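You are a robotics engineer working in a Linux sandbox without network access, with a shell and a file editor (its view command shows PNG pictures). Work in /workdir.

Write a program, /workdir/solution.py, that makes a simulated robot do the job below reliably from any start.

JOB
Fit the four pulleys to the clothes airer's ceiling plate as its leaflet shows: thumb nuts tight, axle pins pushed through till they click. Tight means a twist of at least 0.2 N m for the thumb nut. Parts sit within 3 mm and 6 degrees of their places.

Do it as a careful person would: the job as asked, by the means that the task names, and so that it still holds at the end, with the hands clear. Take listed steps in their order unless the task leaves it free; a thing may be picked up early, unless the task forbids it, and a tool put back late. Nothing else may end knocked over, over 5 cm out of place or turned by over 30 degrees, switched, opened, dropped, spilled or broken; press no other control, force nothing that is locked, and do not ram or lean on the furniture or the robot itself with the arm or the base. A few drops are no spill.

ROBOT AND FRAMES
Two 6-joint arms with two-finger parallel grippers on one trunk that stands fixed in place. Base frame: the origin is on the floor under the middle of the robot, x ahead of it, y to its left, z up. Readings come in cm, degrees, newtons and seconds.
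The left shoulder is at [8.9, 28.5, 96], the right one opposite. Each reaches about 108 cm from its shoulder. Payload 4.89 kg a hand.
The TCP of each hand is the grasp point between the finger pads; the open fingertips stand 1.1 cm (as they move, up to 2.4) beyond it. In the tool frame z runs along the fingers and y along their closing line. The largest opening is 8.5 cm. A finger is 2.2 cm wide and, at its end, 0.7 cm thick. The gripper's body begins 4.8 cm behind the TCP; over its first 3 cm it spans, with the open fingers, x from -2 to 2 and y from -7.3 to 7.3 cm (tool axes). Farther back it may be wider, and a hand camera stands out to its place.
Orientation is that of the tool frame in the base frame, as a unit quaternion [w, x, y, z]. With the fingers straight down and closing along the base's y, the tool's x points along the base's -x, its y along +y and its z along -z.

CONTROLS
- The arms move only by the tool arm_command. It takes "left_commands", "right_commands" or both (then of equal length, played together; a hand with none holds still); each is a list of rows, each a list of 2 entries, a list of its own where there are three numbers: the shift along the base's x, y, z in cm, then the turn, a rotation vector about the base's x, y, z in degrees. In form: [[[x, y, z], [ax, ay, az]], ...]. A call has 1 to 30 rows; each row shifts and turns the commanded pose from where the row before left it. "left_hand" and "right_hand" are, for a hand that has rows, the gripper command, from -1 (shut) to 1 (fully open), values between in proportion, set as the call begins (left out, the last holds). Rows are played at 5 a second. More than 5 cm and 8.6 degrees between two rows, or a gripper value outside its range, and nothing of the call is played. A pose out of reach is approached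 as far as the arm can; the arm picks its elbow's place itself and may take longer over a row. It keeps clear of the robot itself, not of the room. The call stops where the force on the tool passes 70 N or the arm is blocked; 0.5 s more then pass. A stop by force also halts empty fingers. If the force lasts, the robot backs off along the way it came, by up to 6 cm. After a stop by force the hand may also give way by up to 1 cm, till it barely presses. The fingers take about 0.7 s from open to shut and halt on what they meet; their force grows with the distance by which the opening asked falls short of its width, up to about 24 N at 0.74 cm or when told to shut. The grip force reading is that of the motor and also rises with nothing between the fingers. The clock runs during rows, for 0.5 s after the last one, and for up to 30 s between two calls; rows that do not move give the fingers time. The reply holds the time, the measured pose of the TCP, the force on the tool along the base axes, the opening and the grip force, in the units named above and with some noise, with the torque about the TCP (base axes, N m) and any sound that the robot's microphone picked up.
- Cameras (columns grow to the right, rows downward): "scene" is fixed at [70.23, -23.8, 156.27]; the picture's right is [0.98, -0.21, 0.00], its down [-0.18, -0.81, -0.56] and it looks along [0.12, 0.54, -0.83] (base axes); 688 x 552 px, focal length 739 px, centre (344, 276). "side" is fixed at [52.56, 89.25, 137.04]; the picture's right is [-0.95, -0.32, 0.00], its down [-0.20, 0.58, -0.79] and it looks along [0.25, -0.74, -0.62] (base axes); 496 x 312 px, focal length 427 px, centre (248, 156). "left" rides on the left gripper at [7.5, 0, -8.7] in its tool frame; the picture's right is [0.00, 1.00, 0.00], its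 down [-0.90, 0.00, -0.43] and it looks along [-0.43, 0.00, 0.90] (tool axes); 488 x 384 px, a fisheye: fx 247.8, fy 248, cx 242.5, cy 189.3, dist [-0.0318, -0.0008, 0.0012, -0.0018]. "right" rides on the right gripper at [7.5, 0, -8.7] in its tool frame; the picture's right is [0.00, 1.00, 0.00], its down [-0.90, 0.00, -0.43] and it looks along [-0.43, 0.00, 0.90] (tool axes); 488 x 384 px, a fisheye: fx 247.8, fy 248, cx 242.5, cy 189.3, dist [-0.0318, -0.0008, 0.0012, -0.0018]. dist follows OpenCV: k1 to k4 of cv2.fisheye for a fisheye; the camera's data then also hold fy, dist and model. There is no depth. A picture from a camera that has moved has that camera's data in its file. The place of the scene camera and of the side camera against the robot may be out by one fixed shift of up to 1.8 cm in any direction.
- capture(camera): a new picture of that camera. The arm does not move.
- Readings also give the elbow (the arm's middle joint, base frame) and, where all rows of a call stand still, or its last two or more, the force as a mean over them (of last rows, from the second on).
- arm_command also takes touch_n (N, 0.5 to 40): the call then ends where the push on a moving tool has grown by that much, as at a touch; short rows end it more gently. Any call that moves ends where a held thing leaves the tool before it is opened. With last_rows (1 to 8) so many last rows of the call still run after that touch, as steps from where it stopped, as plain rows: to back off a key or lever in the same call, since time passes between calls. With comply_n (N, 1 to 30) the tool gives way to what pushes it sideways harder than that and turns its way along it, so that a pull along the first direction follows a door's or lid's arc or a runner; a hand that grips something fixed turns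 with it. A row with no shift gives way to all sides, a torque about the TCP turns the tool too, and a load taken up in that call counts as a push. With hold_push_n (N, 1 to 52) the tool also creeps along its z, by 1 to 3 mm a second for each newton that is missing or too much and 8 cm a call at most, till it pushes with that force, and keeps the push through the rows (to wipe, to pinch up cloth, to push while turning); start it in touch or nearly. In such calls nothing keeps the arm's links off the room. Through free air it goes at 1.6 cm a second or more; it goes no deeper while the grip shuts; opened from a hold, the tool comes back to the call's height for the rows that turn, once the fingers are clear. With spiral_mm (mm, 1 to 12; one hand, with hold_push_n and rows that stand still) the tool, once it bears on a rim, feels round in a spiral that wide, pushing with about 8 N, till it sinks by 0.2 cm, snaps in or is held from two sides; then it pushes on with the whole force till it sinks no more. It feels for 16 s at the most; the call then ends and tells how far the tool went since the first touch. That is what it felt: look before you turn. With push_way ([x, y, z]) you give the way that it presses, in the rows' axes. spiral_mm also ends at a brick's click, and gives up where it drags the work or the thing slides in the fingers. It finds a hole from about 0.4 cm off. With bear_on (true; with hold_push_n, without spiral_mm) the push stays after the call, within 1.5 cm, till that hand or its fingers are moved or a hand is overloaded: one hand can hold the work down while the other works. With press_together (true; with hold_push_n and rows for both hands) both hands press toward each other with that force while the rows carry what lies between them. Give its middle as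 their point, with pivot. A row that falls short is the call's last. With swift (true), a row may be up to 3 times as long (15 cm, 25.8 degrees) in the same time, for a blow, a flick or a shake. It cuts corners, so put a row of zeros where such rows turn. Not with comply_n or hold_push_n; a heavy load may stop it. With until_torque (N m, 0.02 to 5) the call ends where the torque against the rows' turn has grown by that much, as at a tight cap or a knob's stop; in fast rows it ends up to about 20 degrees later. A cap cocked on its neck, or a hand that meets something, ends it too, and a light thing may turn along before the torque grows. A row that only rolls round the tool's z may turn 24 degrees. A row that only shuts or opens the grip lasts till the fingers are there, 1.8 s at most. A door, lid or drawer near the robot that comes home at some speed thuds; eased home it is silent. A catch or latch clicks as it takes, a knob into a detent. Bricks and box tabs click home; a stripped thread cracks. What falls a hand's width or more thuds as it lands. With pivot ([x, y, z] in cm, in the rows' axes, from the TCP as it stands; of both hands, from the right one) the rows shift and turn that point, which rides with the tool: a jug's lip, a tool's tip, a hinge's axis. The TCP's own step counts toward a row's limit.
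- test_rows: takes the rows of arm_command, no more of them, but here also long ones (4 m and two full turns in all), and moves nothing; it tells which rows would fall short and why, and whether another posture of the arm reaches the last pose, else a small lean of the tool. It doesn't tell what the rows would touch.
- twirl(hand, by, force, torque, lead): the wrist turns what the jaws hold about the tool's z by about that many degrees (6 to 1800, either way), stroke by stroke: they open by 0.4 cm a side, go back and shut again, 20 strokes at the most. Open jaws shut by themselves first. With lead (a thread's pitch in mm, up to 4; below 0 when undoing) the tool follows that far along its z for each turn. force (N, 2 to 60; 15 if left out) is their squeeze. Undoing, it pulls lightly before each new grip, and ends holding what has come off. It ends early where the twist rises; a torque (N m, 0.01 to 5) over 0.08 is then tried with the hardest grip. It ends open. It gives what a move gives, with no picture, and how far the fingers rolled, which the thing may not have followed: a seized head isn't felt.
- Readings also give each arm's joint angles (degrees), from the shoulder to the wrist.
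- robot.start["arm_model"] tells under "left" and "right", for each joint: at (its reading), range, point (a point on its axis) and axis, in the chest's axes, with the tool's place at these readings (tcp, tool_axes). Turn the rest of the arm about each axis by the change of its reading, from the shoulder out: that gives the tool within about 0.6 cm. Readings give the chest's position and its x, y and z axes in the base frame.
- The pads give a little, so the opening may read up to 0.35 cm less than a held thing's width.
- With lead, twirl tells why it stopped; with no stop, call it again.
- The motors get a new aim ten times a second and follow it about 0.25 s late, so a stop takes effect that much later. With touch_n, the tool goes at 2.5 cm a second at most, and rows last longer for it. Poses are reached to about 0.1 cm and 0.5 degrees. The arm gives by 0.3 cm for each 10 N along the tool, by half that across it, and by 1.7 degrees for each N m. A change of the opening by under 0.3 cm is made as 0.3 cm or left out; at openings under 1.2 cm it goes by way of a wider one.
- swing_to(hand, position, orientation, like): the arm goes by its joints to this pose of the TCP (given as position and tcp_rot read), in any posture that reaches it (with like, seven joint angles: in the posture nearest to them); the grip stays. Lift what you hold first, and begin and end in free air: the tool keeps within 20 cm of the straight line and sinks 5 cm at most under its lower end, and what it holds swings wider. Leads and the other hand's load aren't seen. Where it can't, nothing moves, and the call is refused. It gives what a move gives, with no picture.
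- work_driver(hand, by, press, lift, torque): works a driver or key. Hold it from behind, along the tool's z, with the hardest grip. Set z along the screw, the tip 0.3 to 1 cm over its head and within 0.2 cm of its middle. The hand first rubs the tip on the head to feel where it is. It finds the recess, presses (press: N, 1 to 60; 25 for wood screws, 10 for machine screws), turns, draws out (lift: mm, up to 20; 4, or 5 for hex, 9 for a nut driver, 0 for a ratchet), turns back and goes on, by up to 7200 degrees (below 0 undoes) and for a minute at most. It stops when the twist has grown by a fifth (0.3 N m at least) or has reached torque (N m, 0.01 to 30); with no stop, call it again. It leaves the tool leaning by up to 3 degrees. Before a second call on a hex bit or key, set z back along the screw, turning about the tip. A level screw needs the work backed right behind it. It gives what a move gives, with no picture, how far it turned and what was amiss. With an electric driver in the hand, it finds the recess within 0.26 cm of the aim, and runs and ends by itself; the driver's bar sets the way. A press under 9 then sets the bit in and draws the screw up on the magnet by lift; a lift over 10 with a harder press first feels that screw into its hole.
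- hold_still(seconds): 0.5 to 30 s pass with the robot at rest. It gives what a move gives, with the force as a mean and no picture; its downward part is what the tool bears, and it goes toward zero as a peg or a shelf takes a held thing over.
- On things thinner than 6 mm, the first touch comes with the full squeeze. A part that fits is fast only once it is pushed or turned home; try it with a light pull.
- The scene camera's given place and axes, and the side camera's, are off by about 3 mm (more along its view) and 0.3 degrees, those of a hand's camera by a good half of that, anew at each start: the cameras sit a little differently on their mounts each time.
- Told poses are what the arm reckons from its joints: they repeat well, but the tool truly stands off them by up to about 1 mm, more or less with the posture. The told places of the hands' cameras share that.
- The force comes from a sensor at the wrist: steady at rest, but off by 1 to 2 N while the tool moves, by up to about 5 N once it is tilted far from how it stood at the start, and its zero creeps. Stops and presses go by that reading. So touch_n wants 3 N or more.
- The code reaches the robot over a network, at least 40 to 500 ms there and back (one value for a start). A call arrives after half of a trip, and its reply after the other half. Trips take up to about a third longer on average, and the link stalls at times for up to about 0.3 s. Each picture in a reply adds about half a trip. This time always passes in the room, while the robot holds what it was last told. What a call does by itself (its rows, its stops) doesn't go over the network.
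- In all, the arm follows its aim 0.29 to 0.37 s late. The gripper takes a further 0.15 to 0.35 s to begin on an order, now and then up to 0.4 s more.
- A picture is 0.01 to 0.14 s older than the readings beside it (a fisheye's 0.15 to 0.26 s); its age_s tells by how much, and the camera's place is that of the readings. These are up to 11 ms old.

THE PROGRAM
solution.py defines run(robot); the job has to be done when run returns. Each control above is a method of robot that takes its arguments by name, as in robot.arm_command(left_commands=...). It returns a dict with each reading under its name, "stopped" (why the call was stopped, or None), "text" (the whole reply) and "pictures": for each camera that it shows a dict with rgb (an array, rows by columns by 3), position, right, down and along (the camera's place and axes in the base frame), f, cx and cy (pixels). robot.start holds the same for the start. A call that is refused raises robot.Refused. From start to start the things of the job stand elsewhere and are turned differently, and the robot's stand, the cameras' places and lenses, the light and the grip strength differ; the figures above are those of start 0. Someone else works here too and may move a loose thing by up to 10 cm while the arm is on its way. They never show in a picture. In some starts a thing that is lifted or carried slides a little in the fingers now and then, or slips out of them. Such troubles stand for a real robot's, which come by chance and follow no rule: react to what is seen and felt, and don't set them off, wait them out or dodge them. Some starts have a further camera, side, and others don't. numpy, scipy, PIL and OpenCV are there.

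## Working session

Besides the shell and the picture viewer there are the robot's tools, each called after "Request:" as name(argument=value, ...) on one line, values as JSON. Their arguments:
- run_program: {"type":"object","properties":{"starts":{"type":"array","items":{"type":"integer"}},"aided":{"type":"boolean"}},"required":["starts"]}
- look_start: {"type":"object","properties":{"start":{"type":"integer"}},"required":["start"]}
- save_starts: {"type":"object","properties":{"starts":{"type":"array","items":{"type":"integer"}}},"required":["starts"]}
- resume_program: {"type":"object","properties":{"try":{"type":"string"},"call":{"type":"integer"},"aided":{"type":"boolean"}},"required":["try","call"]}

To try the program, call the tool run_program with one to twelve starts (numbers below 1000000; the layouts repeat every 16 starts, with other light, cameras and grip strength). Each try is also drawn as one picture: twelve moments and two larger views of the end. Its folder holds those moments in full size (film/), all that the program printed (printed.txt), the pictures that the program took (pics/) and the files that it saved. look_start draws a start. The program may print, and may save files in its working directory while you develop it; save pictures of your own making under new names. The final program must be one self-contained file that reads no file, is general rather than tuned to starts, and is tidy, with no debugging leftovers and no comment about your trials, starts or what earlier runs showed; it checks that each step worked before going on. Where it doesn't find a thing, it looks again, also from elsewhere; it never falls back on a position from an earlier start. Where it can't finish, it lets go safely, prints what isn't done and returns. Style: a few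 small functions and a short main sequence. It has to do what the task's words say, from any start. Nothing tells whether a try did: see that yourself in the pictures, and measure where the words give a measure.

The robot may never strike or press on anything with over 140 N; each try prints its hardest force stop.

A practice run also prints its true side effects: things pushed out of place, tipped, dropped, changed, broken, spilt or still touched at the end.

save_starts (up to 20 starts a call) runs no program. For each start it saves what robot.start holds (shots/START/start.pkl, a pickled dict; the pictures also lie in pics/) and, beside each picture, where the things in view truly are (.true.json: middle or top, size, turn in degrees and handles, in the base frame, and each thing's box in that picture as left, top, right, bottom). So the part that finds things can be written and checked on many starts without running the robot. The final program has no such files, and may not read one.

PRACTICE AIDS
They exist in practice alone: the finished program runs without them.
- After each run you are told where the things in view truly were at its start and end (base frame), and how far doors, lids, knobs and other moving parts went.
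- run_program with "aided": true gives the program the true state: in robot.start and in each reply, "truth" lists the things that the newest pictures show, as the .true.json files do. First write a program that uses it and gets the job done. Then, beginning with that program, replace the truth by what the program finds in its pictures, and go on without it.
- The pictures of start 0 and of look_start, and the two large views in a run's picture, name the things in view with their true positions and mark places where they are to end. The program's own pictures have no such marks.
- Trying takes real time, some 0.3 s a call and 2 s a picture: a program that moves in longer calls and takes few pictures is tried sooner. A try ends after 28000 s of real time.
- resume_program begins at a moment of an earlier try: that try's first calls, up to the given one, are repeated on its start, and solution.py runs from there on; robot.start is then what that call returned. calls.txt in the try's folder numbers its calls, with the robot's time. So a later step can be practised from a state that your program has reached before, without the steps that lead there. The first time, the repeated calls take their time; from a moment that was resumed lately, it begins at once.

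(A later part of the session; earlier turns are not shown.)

Request:
run_program(starts=[0], aided=true)

```text
start 0: the program ran to its end; ended at 123 s after 73 calls; force stops 0; side effects: none; picture: runs/002_start0/film.png
truly, at the start (base frame, cm): ceiling plate middle [78.5, 26.3, 72.9], turned -86.0 degrees; pulley yoke middle [93.1, 42.5, 73.7], turned -67.0 degrees; pulley wheel middle [69.9, 47.8, 74.4], turned -92.0 degrees; pulley yoke middle [94.8, 31.6, 73.7], turned -120.0 degrees; pulley wheel middle [74.9, 47.6, 74.4], turned -92.0 degrees; pulley yoke middle [93.7, 24.6, 73.7], turned -96.0 degrees; pulley wheel middle [79.9, 47.4, 74.4], turned -92.0 degrees; pulley yoke middle [97.0, 17.8, 73.7], turned -110.0 degrees; pulley wheel middle [84.9, 47.3, 74.4], turned -92.0 degrees; thumb nut middle [88.0, 10.5, 72.7], turned 164.0 degrees; axle pin middle [65.4, 37.0, 73.5], turned -88.0 degrees; thumb nut middle [102.0, 10.6, 72.7], turned -117.0 degrees; axle pin middle [65.5, 32.0, 73.5], turned -88.0 degrees; thumb nut middle [69.7, 6.0, 72.7], turned -36.0 degrees; axle pin middle [65.7, 27.0, 73.5], turned -88.0 degrees; thumb nut middle [75.6, 6.5, 72.7], turned 133.0 degrees
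truly, at the end (base frame, cm): ceiling plate middle [78.5, 26.3, 72.9], turned -86.0 degrees; pulley yoke middle [93.1, 42.5, 73.7], turned -67.0 degrees; pulley wheel middle [69.9, 47.8, 74.4], turned -92.0 degrees; pulley yoke middle [94.8, 31.6, 73.7], turned -120.0 degrees; pulley wheel middle [74.9, 47.6, 74.4], turned -92.0 degrees; pulley yoke middle [93.7, 24.6, 73.7], turned -96.0 degrees; pulley wheel middle [79.9, 47.4, 74.4], turned -92.0 degrees; pulley yoke middle [97.0, 17.8, 73.7], turned -110.0 degrees; pulley wheel middle [84.9, 47.3, 74.4], turned -92.0 degrees; thumb nut middle [88.0, 10.5, 72.7], turned 164.0 degrees; axle pin middle [65.4, 37.0, 73.5], turned -88.0 degrees; thumb nut middle [102.0, 10.6, 72.7], turned -117.0 degrees; axle pin middle [65.5, 32.0, 73.5], turned -88.0 degrees; thumb nut middle [69.7, 6.0, 72.7], turned -36.0 degrees; axle pin middle [65.7, 27.0, 73.5], turned -88.0 degrees; thumb nut middle [75.6, 6.5, 72.7], turned 133.0 degrees
77] err [-0.04 -0.06  0.01] [0.   0.   0.36] None 38.5 [-1.0, 48.6, 0.0, 77.1, 125.7, 90.0, 3.2] []
go [80 30 77] err [-0.03 -0.06  0.02] [-0.09  0.24 -0.11] None 42.7 [-1.1, 48.7, 0.0, 76.9, 125.4, 89.9, -87.2] []
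go [80 30 77] err [-0.05 -0.16  0.04] [ 0.26  0.28 91.73] None 46.8 [-1.0, 48.7, 0.0, 76.7, 125.2, 90.0, -175.3] []
go [80 23 77] err [-0.03  0.02  0.01] [ 0.23 -0.11  0.01] None 53.1 [4.4, 50.3, 0.0, 73.7, 124.1, 90.2, 8.4] []
go [81 16 77] err [ 0.   -0.07 -0.03] [-0.12  0.23 -0.1 ] None 55.5 [9.4, 54.1, 0.0, 66.1, 120.1, 89.8, 13.3] []
go [78 26 86] err [-0.07  0.05  0.05] [-0.35  0.1  -0.1 ] None 58.2 [1.9, 40.6, 0.0, 76.8, 117.3, 89.7, 5.9] []
go [75.6  6.5 77. ] err [ 0.12 -0.03  0.03] [ 0.23 -0.11  0.11] None 61.5 [17.2, 52.6, 0.0, 69.1, 121.7, 90.2, 17.3] []
go [74.   6.5 77. ] err [-0.03  0.02  0.05] [-0.05 -0.18  0.22] None 64.3 [20.2, 47.9, 0.0, 91.2, 162.9, 98.5, 18.6] []
go [65.5 30.  78. ] err [-0.03  0.05  0.  ] [-0.34  0.   -0.23] None 67.9 [-1.5, 33.1, 0.0, 105.5, 138.5, 89.7, -1.7] []
go [65.5 32.  77.5] err [ 0.01 -0.01 -0.02] [ 0.08 -0.08 -0.16] None 72.1 [-3.2, 33.4, 0.0, 106.2, 139.6, 90.1, -93.4] []
go [65.5 32.  77.5] err [-0.02 -0.15  0.  ] [-9.000e-02 -9.000e-02  9.791e+01] None 76.1 [-3.1, 33.4, 0.0, 106.1, 139.6, 90.0, -175.3] []
go [70.  47.8 82. ] err [ 0.11 -0.08 -0.1 ] [-0.23 -0.23 -0.23] None 82.2 [-17.2, 33.0, 0.0, 97.7, 130.9, 89.7, -17.4] []
go [70.  46.8 80. ] err [ 0.    0.   -0.13] [0.28 0.16 0.09] None 84.8 [-16.2, 34.7, 0.0, 98.4, 133.1, 90.3, -46.1] []
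go [75 46 83] err [-0.04  0.09  0.11] [0.08 0.08 0.16] None 89.6 [-14.5, 37.2, 0.0, 87.8, 125.0, 90.1, 75.6] []
go [78 28 85] err [ 0.01 -0.08 -0.01] [ 0.34  0.23 -0.34] None 93.8 [0.6, 41.0, 0.0, 77.8, 118.6, 90.3, 0.3] []
go [78 28 85] err [ 0.   -0.05  0.01] [-0.34 -0.23  0.34] None 95.8 [0.4, 40.7, 0.0, 78.4, 119.3, 89.6, 0.6] []
0.5 6.44 0.1
go [78 28 85] err [-0.09  0.08  0.05] [ 0.    0.   -0.11] None 100.4 [0.4, 40.7, 0.0, 78.2, 118.9, 90.0, 0.3] []
0 4.24 0.0
go [78 28 85] err [ 0.01 -0.06 -0.1 ] [ 0.    0.   -0.11] None 104.9 [0.5, 40.9, 0.0, 78.0, 118.9, 90.0, 0.4] []
-0.3 3.04 0.0
go [78 28 85] err [0.02 0.05 0.06] [ 0.    0.   -0.11] None 109.8 [0.4, 40.9, 0.0, 78.0, 118.8, 90.0, 0.3] []
-0.6 1.72 0.1
go [78 28 85] err [0.02 0.05 0.06] [0.   0.   0.34] None 114.3 [0.4, 40.9, 0.0, 78.0, 118.8, 90.0, 0.8] []
-0.8 0.84 0.1
go [78 28 85] err [ 0.01 -0.06 -0.05] [ 0.    0.   -0.11] None 119.0 [0.5, 40.9, 0.0, 78.0, 118.9, 90.0, 0.4] []
-1 0.0 19.3
```

```bash
cd /workdir; ls runs/002_start0 runs/002_start0/pics | head -60; head -c 4500 runs/002_start0/printed.txt; head -20 runs/002_start0/calls.txt; cat > dev/mont.py <<'E'
import sys,cv2,numpy as np
# mont.py out cols scale files...
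o,c,k=sys.argv[1],int(sys.argv[2]),float(sys.argv[3]); ims=[]
for f in sys.argv[4:]:
    im=cv2.imread(f); im=cv2.resize(im,(int(488*k),int(384*k)),interpolation=cv2.INTER_CUBIC if k>1 else cv2.INTER_AREA)
    cv2.putText(im,f.split('/')[-1][:-4],(5,18),0,0.55,(0,255,255),1); ims.append(im)
while len(ims)%c: ims.append(0*ims[0])
cv2.imwrite(o,np.vstack([np.hstack(ims[i:i+c]) for i in range(0,len(ims),c)]))
E
```

```text
runs/002_start0:
calls.txt
film
film.png
log.pkl
pics
printed.txt
solution.py

runs/002_start0/pics:
000_left.json
000_left.png
000_right.json
000_right.png
000_scene.json
000_scene.png
000_side.json
000_side.png
002_left.json
002_left.png
005_left.json
005_left.png
007_left.json
007_left.png
010_left.json
010_left.png
012_left.json
012_left.png
015_left.json
015_left.png
017_left.json
017_left.png
020_left.json
020_left.png
022_left.json
022_left.png
025_left.json
025_left.png
027_left.json
027_left.png
029_left.json
029_left.png
032_left.json
032_left.png
035_left.json
035_left.png
037_left.json
037_left.png
040_left.json
040_left.png
042_left.json
042_left.png
045_left.json
045_left.png
047_left.json
047_left.png
050_left.json
050_left.png
052_left.json
052_left.png
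go [80 28 97] err [0.02 0.02 0.  ] [0.   0.11 0.  ] None 2.7 [0.5, 37.5, 0.0, 65.0, 102.4, 90.0, 0.4] []
time: 2.7
left_position: [80.02, 28.02, 97.0]
left_tcp_rot: [-0.001, 0.0, 1.0, 0.0]
left_ft_force: [-0.2, -0.4, 0.0]
left_ft_torque: [0.06, -0.04, 0.0]
left_width: 8.53
left_grasp_force: 0.0
left_joint angles: [0.5, 37.5, 0.0, 65.0, 102.4, 90.0, 0.4]
left_elbow: [31.9, 41.1, 129.68]
right_position: [56.04, 0.33, 103.82]
right_tcp_rot: [0.0, 0.0, 1.0, 0.0]
right_ft_force: [0.4, 0.3, -0.1]
right_ft_torque: [-0.03, 0.07, 0.01]
right_width: 8.53
right_grasp_force: 0.1
right_joint angles: [28.4, 21.6, 0.0, 79.4, 101.0, 90.0, 28.5]
right_elbow: [19.39, -33.91, 135.5]
left joints allow a turn about the tool's z of: [170.0, -170.0]
chest position: [0.01, 0.0, 95.99]
chest axes: [[1.0, -0.0001, 0.0], [0.0001, 1.0, 0.0], [0.0, 0.0, 1.0]]
taken
dict_keys(['stopped', 'text', 'taken', 'truth', 'pictures'])
dict_keys(['position', 'right', 'down', 'along', 'f', 'cx', 'cy', 'fy', 'dist', 'model', 'age_s', 'rgb'])
go [ 85  28 100] err [-0.01  0.    0.02] [ 0.11 -0.17  0.03] None 5.5 [0.6, 31.6, 0.0, 86.0, 152.7, 90.5, 0.4] []
go [92 28 95] err [ 0.03  0.   -0.04] [-0.36  0.45  0.01] None 7.8 [0.4, 43.3, 0.0, 73.5, 151.4, 90.0, 0.5] []
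go [91.  41.5 84. ] err [-0.08  0.02  0.01] [ 0.41 -0.27 -0.04] None 10.8 [-8.7, 57.8, 0.0, 47.7, 105.9, 90.3, 14.3] []
go [91.  41.5 79. ] err [ 0.05  0.01 -0.05] [ 0.    0.   -0.04] None 13.1 [-8.7, 61.0, 0.0, 49.1, 110.1, 90.0, 14.2] []
go [93 42 79] err [ 0.07 -0.05  0.  ] [-0.14  0.21 -0.  ] None 17.1 [-8.9, 64.8, 0.0, 41.4, 105.9, 89.9, -68.9] []
go [93 42 79] err [-0.03  0.01 -0.04] [0.13 0.09 0.08] None 20.1 [-8.8, 64.5, 0.0, 42.0, 106.4, 90.1, -28.8] []
go [93 42 80] err [-0.03 -0.02 -0.02] [-0.03  0.16 -0.21] None 25.3 [-8.9, 64.1, 0.0, 41.2, 105.1, 90.0, 101.0] []
go [93 42 80] err [ 0.   -0.04 -0.01] [ 0.12  0.23 -0.2 ] None 28.1 [-8.8, 64.1, 0.0, 41.2, 105.2, 90.1, 61.0] []
go [88.  40.5 77. ] err [0.03 0.06 0.01] [-0.3  -0.16  0.13] None 31.3 [-6.8, 52.8, 0.0, 77.2, 149.4, 95.2, 15.5] []
go [80 37 80] err [ 0.   -0.04  0.02] [-0.11 -0.23  0.24] None 33.9 [-6.5, 45.3, 0.0, 78.3, 123.8, 89.9, -2.3] []
go [81.  37.  76.5] err [ 0.03  0.06 -0.03] [ 0.1   0.46 -0.33] None 36.1 [-6.5, 49.5, 0.0, 76.2, 125.2, 90.1, -2.7] []
go [80 30 77] err [-0.04 -0.06  0.01] [0.   0.   0.36] None 38.5 [-1.0, 48.6, 0.0, 77.1, 125.7, 90.0, 3.2] []
go [80 30 77] err [-0.03 -0.06  0.02] [-0.09  0.24 -0.11] None 42.7 [-1.1, 48.7, 0.0, 76.9, 125.4, 89.9, -87.2] []
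go [80 30 77] err [-0.05 -0.16  0.04] [ 0.26  0.28 91.73] None 46.8 [-1.0, 48.7, 0.0, 76.7, 125.2, 90.0, -175.3] []
go [80 23 77] err [-0.03  0.02  0.01] [ 0.23 -0.11  0.01] None 53.1 [4.4, 50.3, 0.0, 73.7, 124.1, 90.2, 8.4] []
go [81 16 77] err [ 0.   -0.07 -0.03] [-0.12  0.23 -0.1 ] None 55.5 [9.4, 54.1, 0.0, 66.1, 120.1, 89.8, 13.3] []
go [78 26 86] err [-0.07  0.05  0.05] [-0.35  0.1  -0.1 ] None 58.2 [1.9, 40.6, 0.0, 76.8, 117.3, 89.7, 5.9] []
go [75.6  6.5 77. ] err [ 0.12 -0.03  0.03] [ 0.23 -0.11  0.11] None 61.5 [17.2, 52.6, 0.0, 69.1, 121.7, 90.2, 17.3] []
go [74.   6.5 77. ] err [-0.03  0.02  0.05] [-0.05 -0.18  0.22] None 64.3 [20.2, 47.9, 0.0, 91.2, 162.9, 98.5, 18.6] []
go [65.5 30.  78. ] err [-0.03  0.05  0.  ] [-0.34  0.   -0.23] None 67.9 [-1.5, 33.1, 0.0, 105.5, 138.5, 89.7, -1.7] []
go [65.5 32.  77.5] err [ 0.01 -0.01 -0.02] [ 0.08 -0.08 -0.16] None 72.1 [-3.2, 33.4, 0.0, 106.2, 139.6, 90.1, -93.4] []
go [65.5 32.  77.5] err [-0.02 -0.15  0.  ] [-9.000e-02 -9.000e-02  9.791e+01] None 76.1 [-3.1, 33.4, 0.0, 106.1, 139.6, 90.0, -175.3] []
go [70.  47.8 82. ] err [ 0.11 -0.08 -0.1 ] [-0.23 -0.23 -0.23] None 82.2 [-17.2, 33.0, 0.0, 97.7, 130.9, 89.7, -17.4] []
go [70.  46.8 80. ] err [ 0.    0.   -0.13] [0.28 0.16 0.09] None 84.8 [-16.2, 34.7, 0.0, 98.4, 133.1, 90.3, -46.1] []
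go [75 46 83] err [-0.04  0.09  0.11] [0.08 0.08 0.16] None 89.6 [-14.5, 37.2, 0.0, 87.8, 125.0, 90.1, 75.6] []
go [78 28 85] err [ 0.01 -0.08 -0.01] [ 0.34  0.23 -0.34] None 93.8 [0.6, 41.0, 0.0, 77.8, 118.6, 90.3, 0.3] []
go [78 28 85] err [ 0.   -0.05  0.01] [-0.34 -0.23  0.34] None 95.8 [0.4, 40.7, 0.0, 78.4, 119.3, 89.6, 0.6] []
0.5 6.44 0.1
go [78 28 85] err [-0.09  0.08  0.05] [ 0.    0.   -0.11] None 100.4 [0.4, 40.7, 0.0, 78.2, 118.9, 90.0, 0.3] []
0 4.24 0.0
go [78 28 85] err [ 0.01 -0.06 -0.1 ] [ 0.    0.   -0.11] None 104.9 [0.5, 40.9, 0.0, 78.0, 118.9, 90.0, 0.4] []
-0.3 3.04 0.0
go [78 28 85] err [0.02 0.05 0.06] [ 0.    0.   -0.11] None 109.8 [0.4, 1 2.7 s arm_command
2 3.2 s capture
3 5.5 s arm_command
4 5.9 s capture
5 7.8 s arm_command
6 8.3 s capture
7 10.8 s arm_command
8 11.3 s capture
9 13.1 s arm_command
10 13.6 s capture
11 17.1 s arm_command
12 17.6 s capture
13 20.1 s arm_command
14 20.6 s capture
15 25.3 s arm_command
16 25.8 s capture
17 28.1 s arm_command
18 28.5 s capture
19 31.3 s arm_command
20 31.7 s capture
```

```bash
cd /workdir; P=runs/002_start0/pics; ls $P/*.png | tr '\n' ' '; python3 dev/mont.py v/a.png 2 1.6 $P/00[257]_left.png $P/010_left.png; python3 dev/mont.py v/b.png 2 1.6 $P/01[257]_left.png $P/020_left.png
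```

```text
runs/002_start0/pics/000_left.png runs/002_start0/pics/000_right.png runs/002_start0/pics/000_scene.png runs/002_start0/pics/000_side.png runs/002_start0/pics/002_left.png runs/002_start0/pics/005_left.png runs/002_start0/pics/007_left.png runs/002_start0/pics/010_left.png runs/002_start0/pics/012_left.png runs/002_start0/pics/015_left.png runs/002_start0/pics/017_left.png runs/002_start0/pics/020_left.png runs/002_start0/pics/022_left.png runs/002_start0/pics/025_left.png runs/002_start0/pics/027_left.png runs/002_start0/pics/029_left.png runs/002_start0/pics/032_left.png runs/002_start0/pics/035_left.png runs/002_start0/pics/037_left.png runs/002_start0/pics/040_left.png runs/002_start0/pics/042_left.png runs/002_start0/pics/045_left.png runs/002_start0/pics/047_left.png runs/002_start0/pics/050_left.png runs/002_start0/pics/052_left.png runs/002_start0/pics/055_left.png runs/002_start0/pics/057_left.png runs/002_start0/pics/060_left.png runs/002_start0/pics/062_left.png runs/002_start0/pics/065_left.png runs/002_start0/pics/070_left.png runs/002_start0/pics/074_left.png runs/002_start0/pics/077_left.png runs/002_start0/pics/081_left.png runs/002_start0/pics/085_left.png runs/002_start0/pics/088_left.png runs/002_start0/pics/089_scene.png runs/002_start0/pics/090_side.png 
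```

View /workdir/v/a.png

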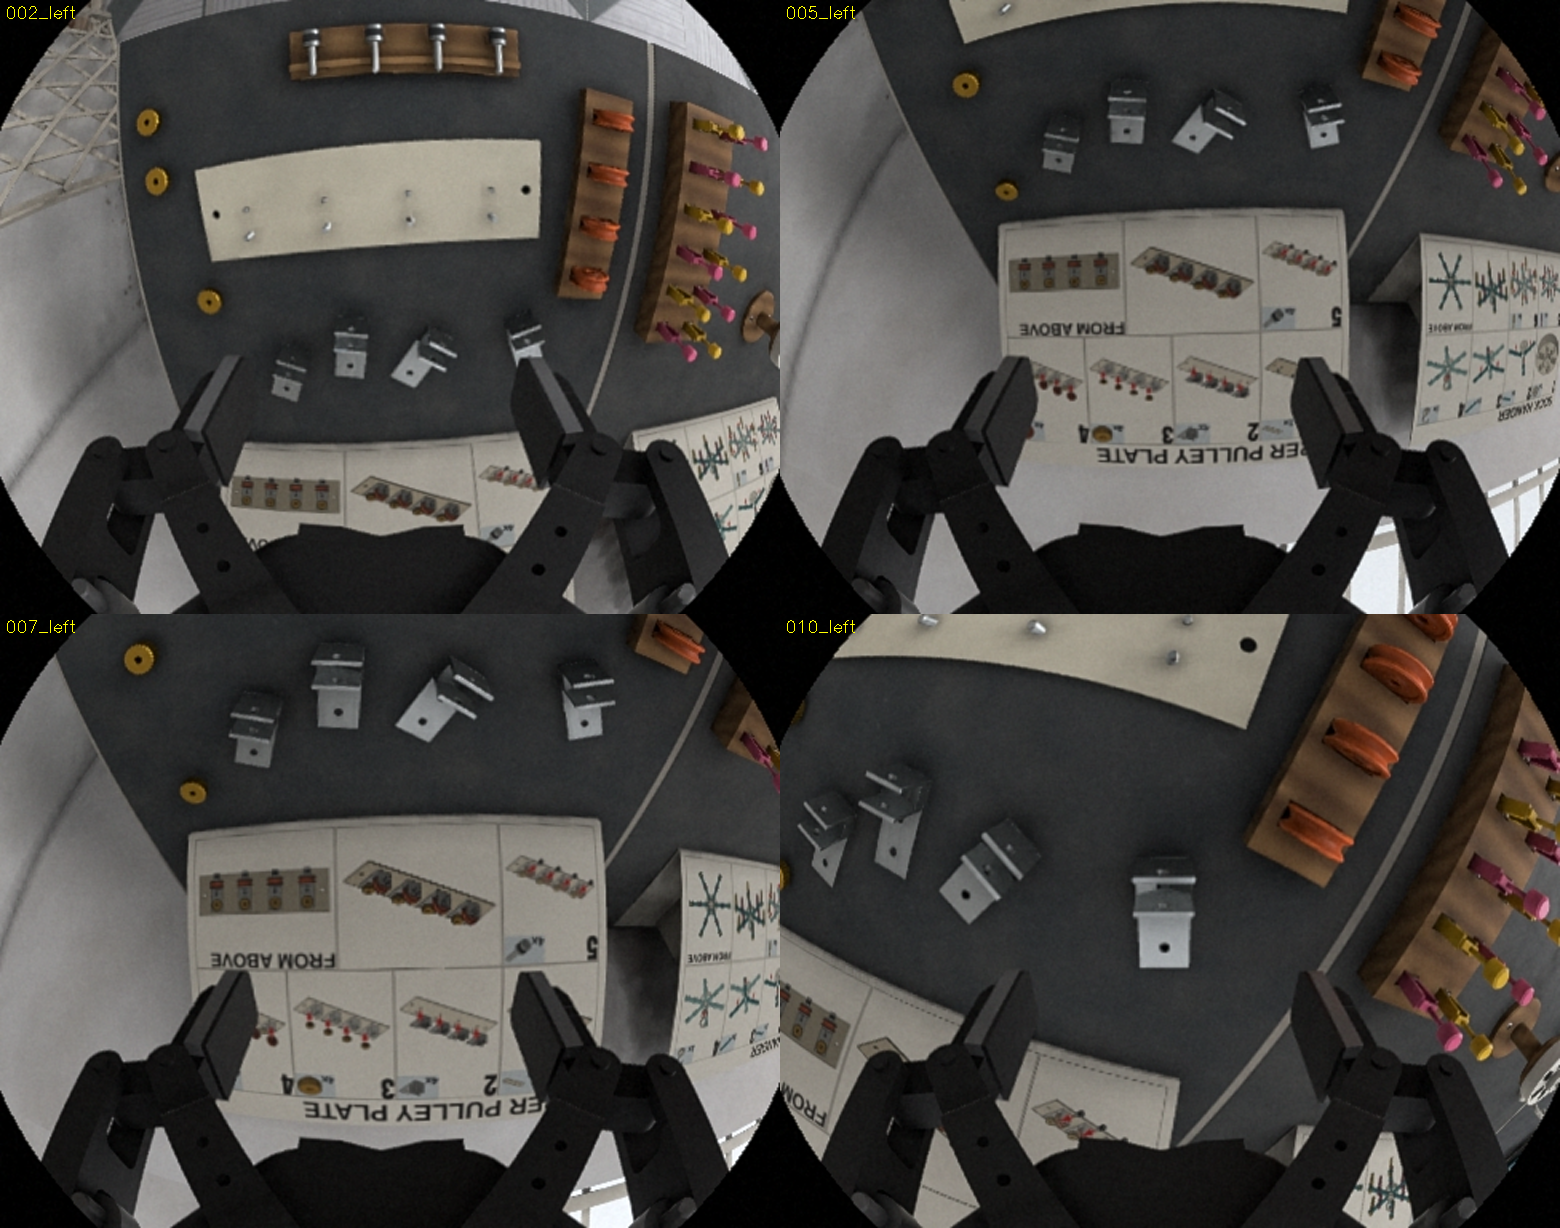

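```bash
cd /workdir; cat > dev/mc.py <<'E'
import sys,cv2,numpy as np
# mc.py out cols scale x0 y0 x1 y1 gamma files...
o,c,k=sys.argv[1],int(sys.argv[2]),float(sys.argv[3]); x0,y0,x1,y1=map(int,sys.argv[4:8]); g=float(sys.argv[8]); ims=[]
for f in sys.argv[9:]:
    im=cv2.imread(f)[y0:y1,x0:x1]; im=(255*(im/255.)**g).astype(np.uint8); im=cv2.resize(im,None,fx=k,fy=k,interpolation=cv2.INTER_CUBIC)
    cv2.putText(im,f.split('/')[-1][:-4],(5,18),0,0.55,(0,255,255),1); ims.append(im)
while len(ims)%c: ims.append(0*ims[0])
cv2.imwrite(o,np.vstack([np.hstack(ims[i:i+c]) for i in range(0,len(ims),c)]))
E
P=runs/002_start0/pics; python3 dev/mc.py v/a.png 3 3.5 170 130 320 310 0.6 $P/01[257]_left.png $P/02[025]_left.png;  python3 dev/mont.py v/b.png 3 1.1 $P/02[79]_left.png $P/03[257]_left.png $P/04[0257]_left.png
```

```text
(no output)
```

View /workdir/v/a.png

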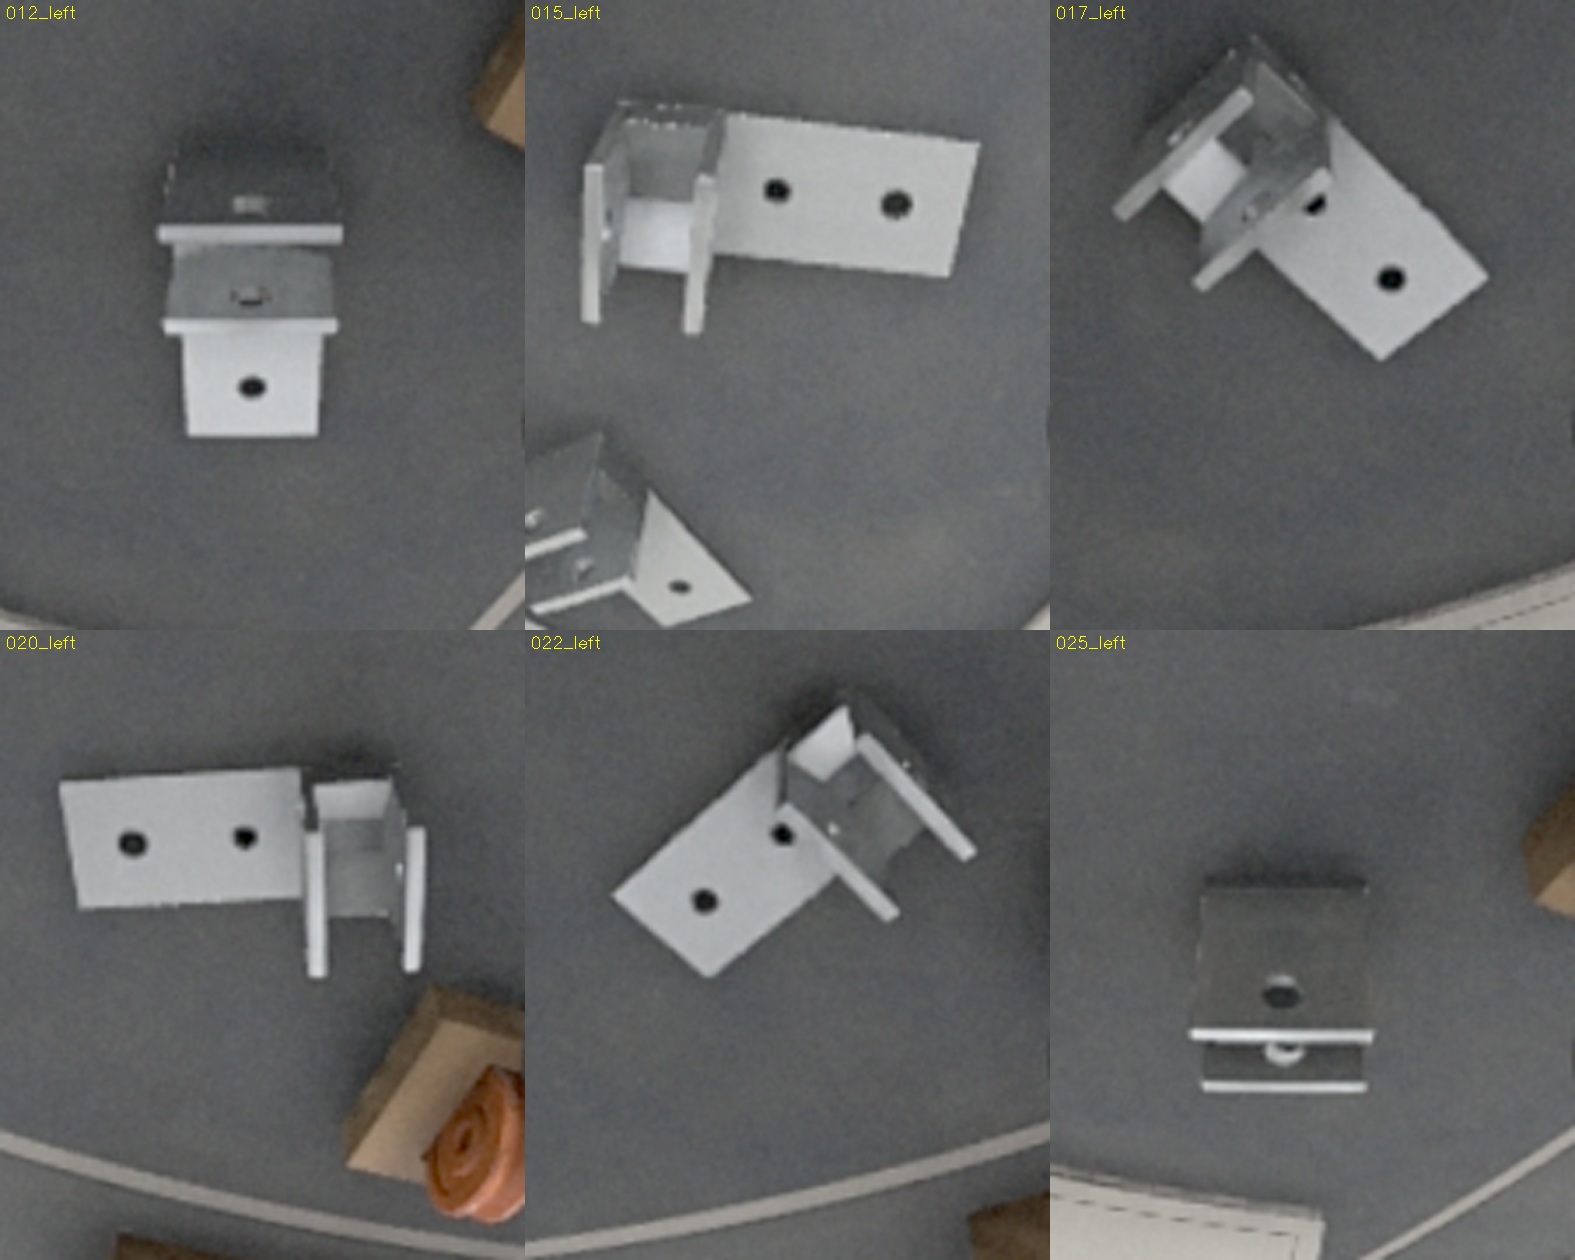

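View /workdir/v/b.png

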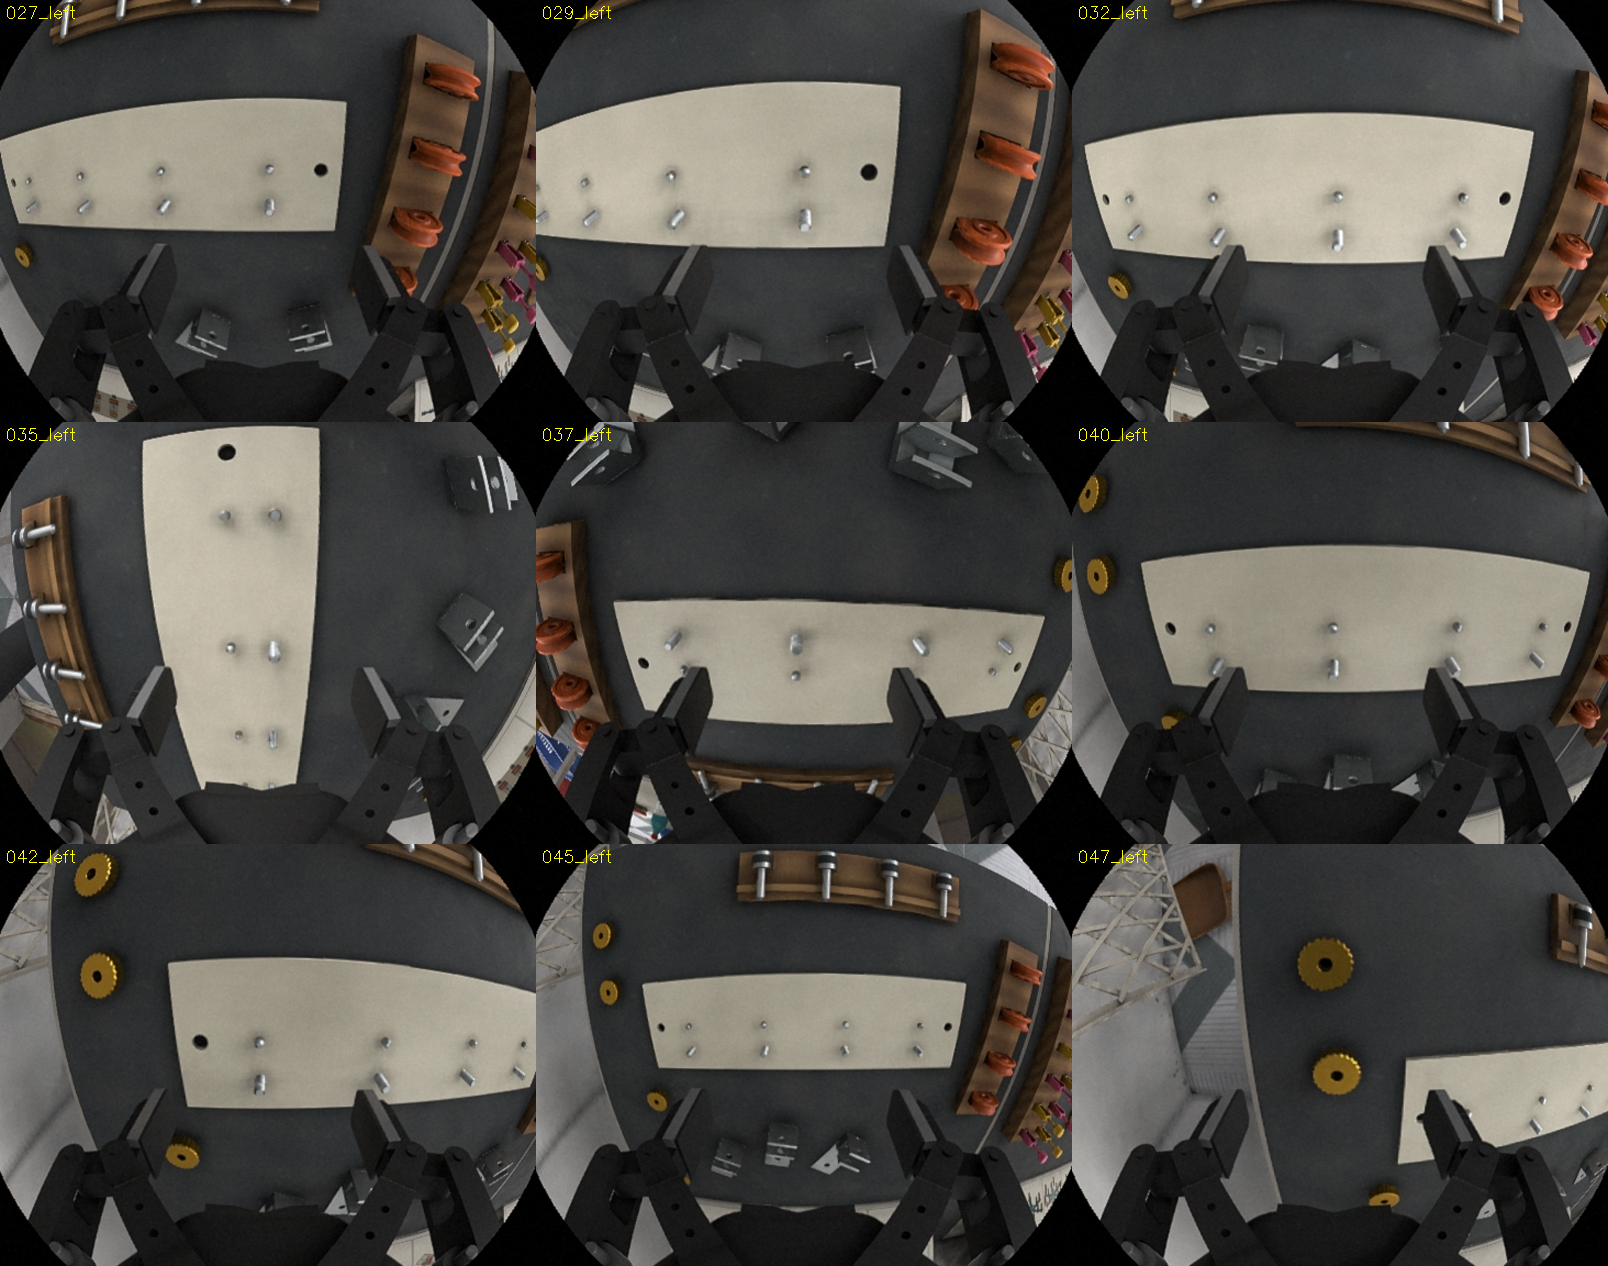

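```bash
cd /workdir; P=runs/002_start0/pics; python3 dev/mc.py v/a.png 3 2.6 140 110 340 310 0.6 $P/05[0257]_left.png $P/06[025]_left.png $P/029_left.png $P/035_left.png;  python3 dev/mont.py v/b.png 3 1.1 $P/07[047]_left.png $P/08[158]_left.png $P/089_scene.png $P/090_side.png $P/060_left.png
```

```text
(no output)
```

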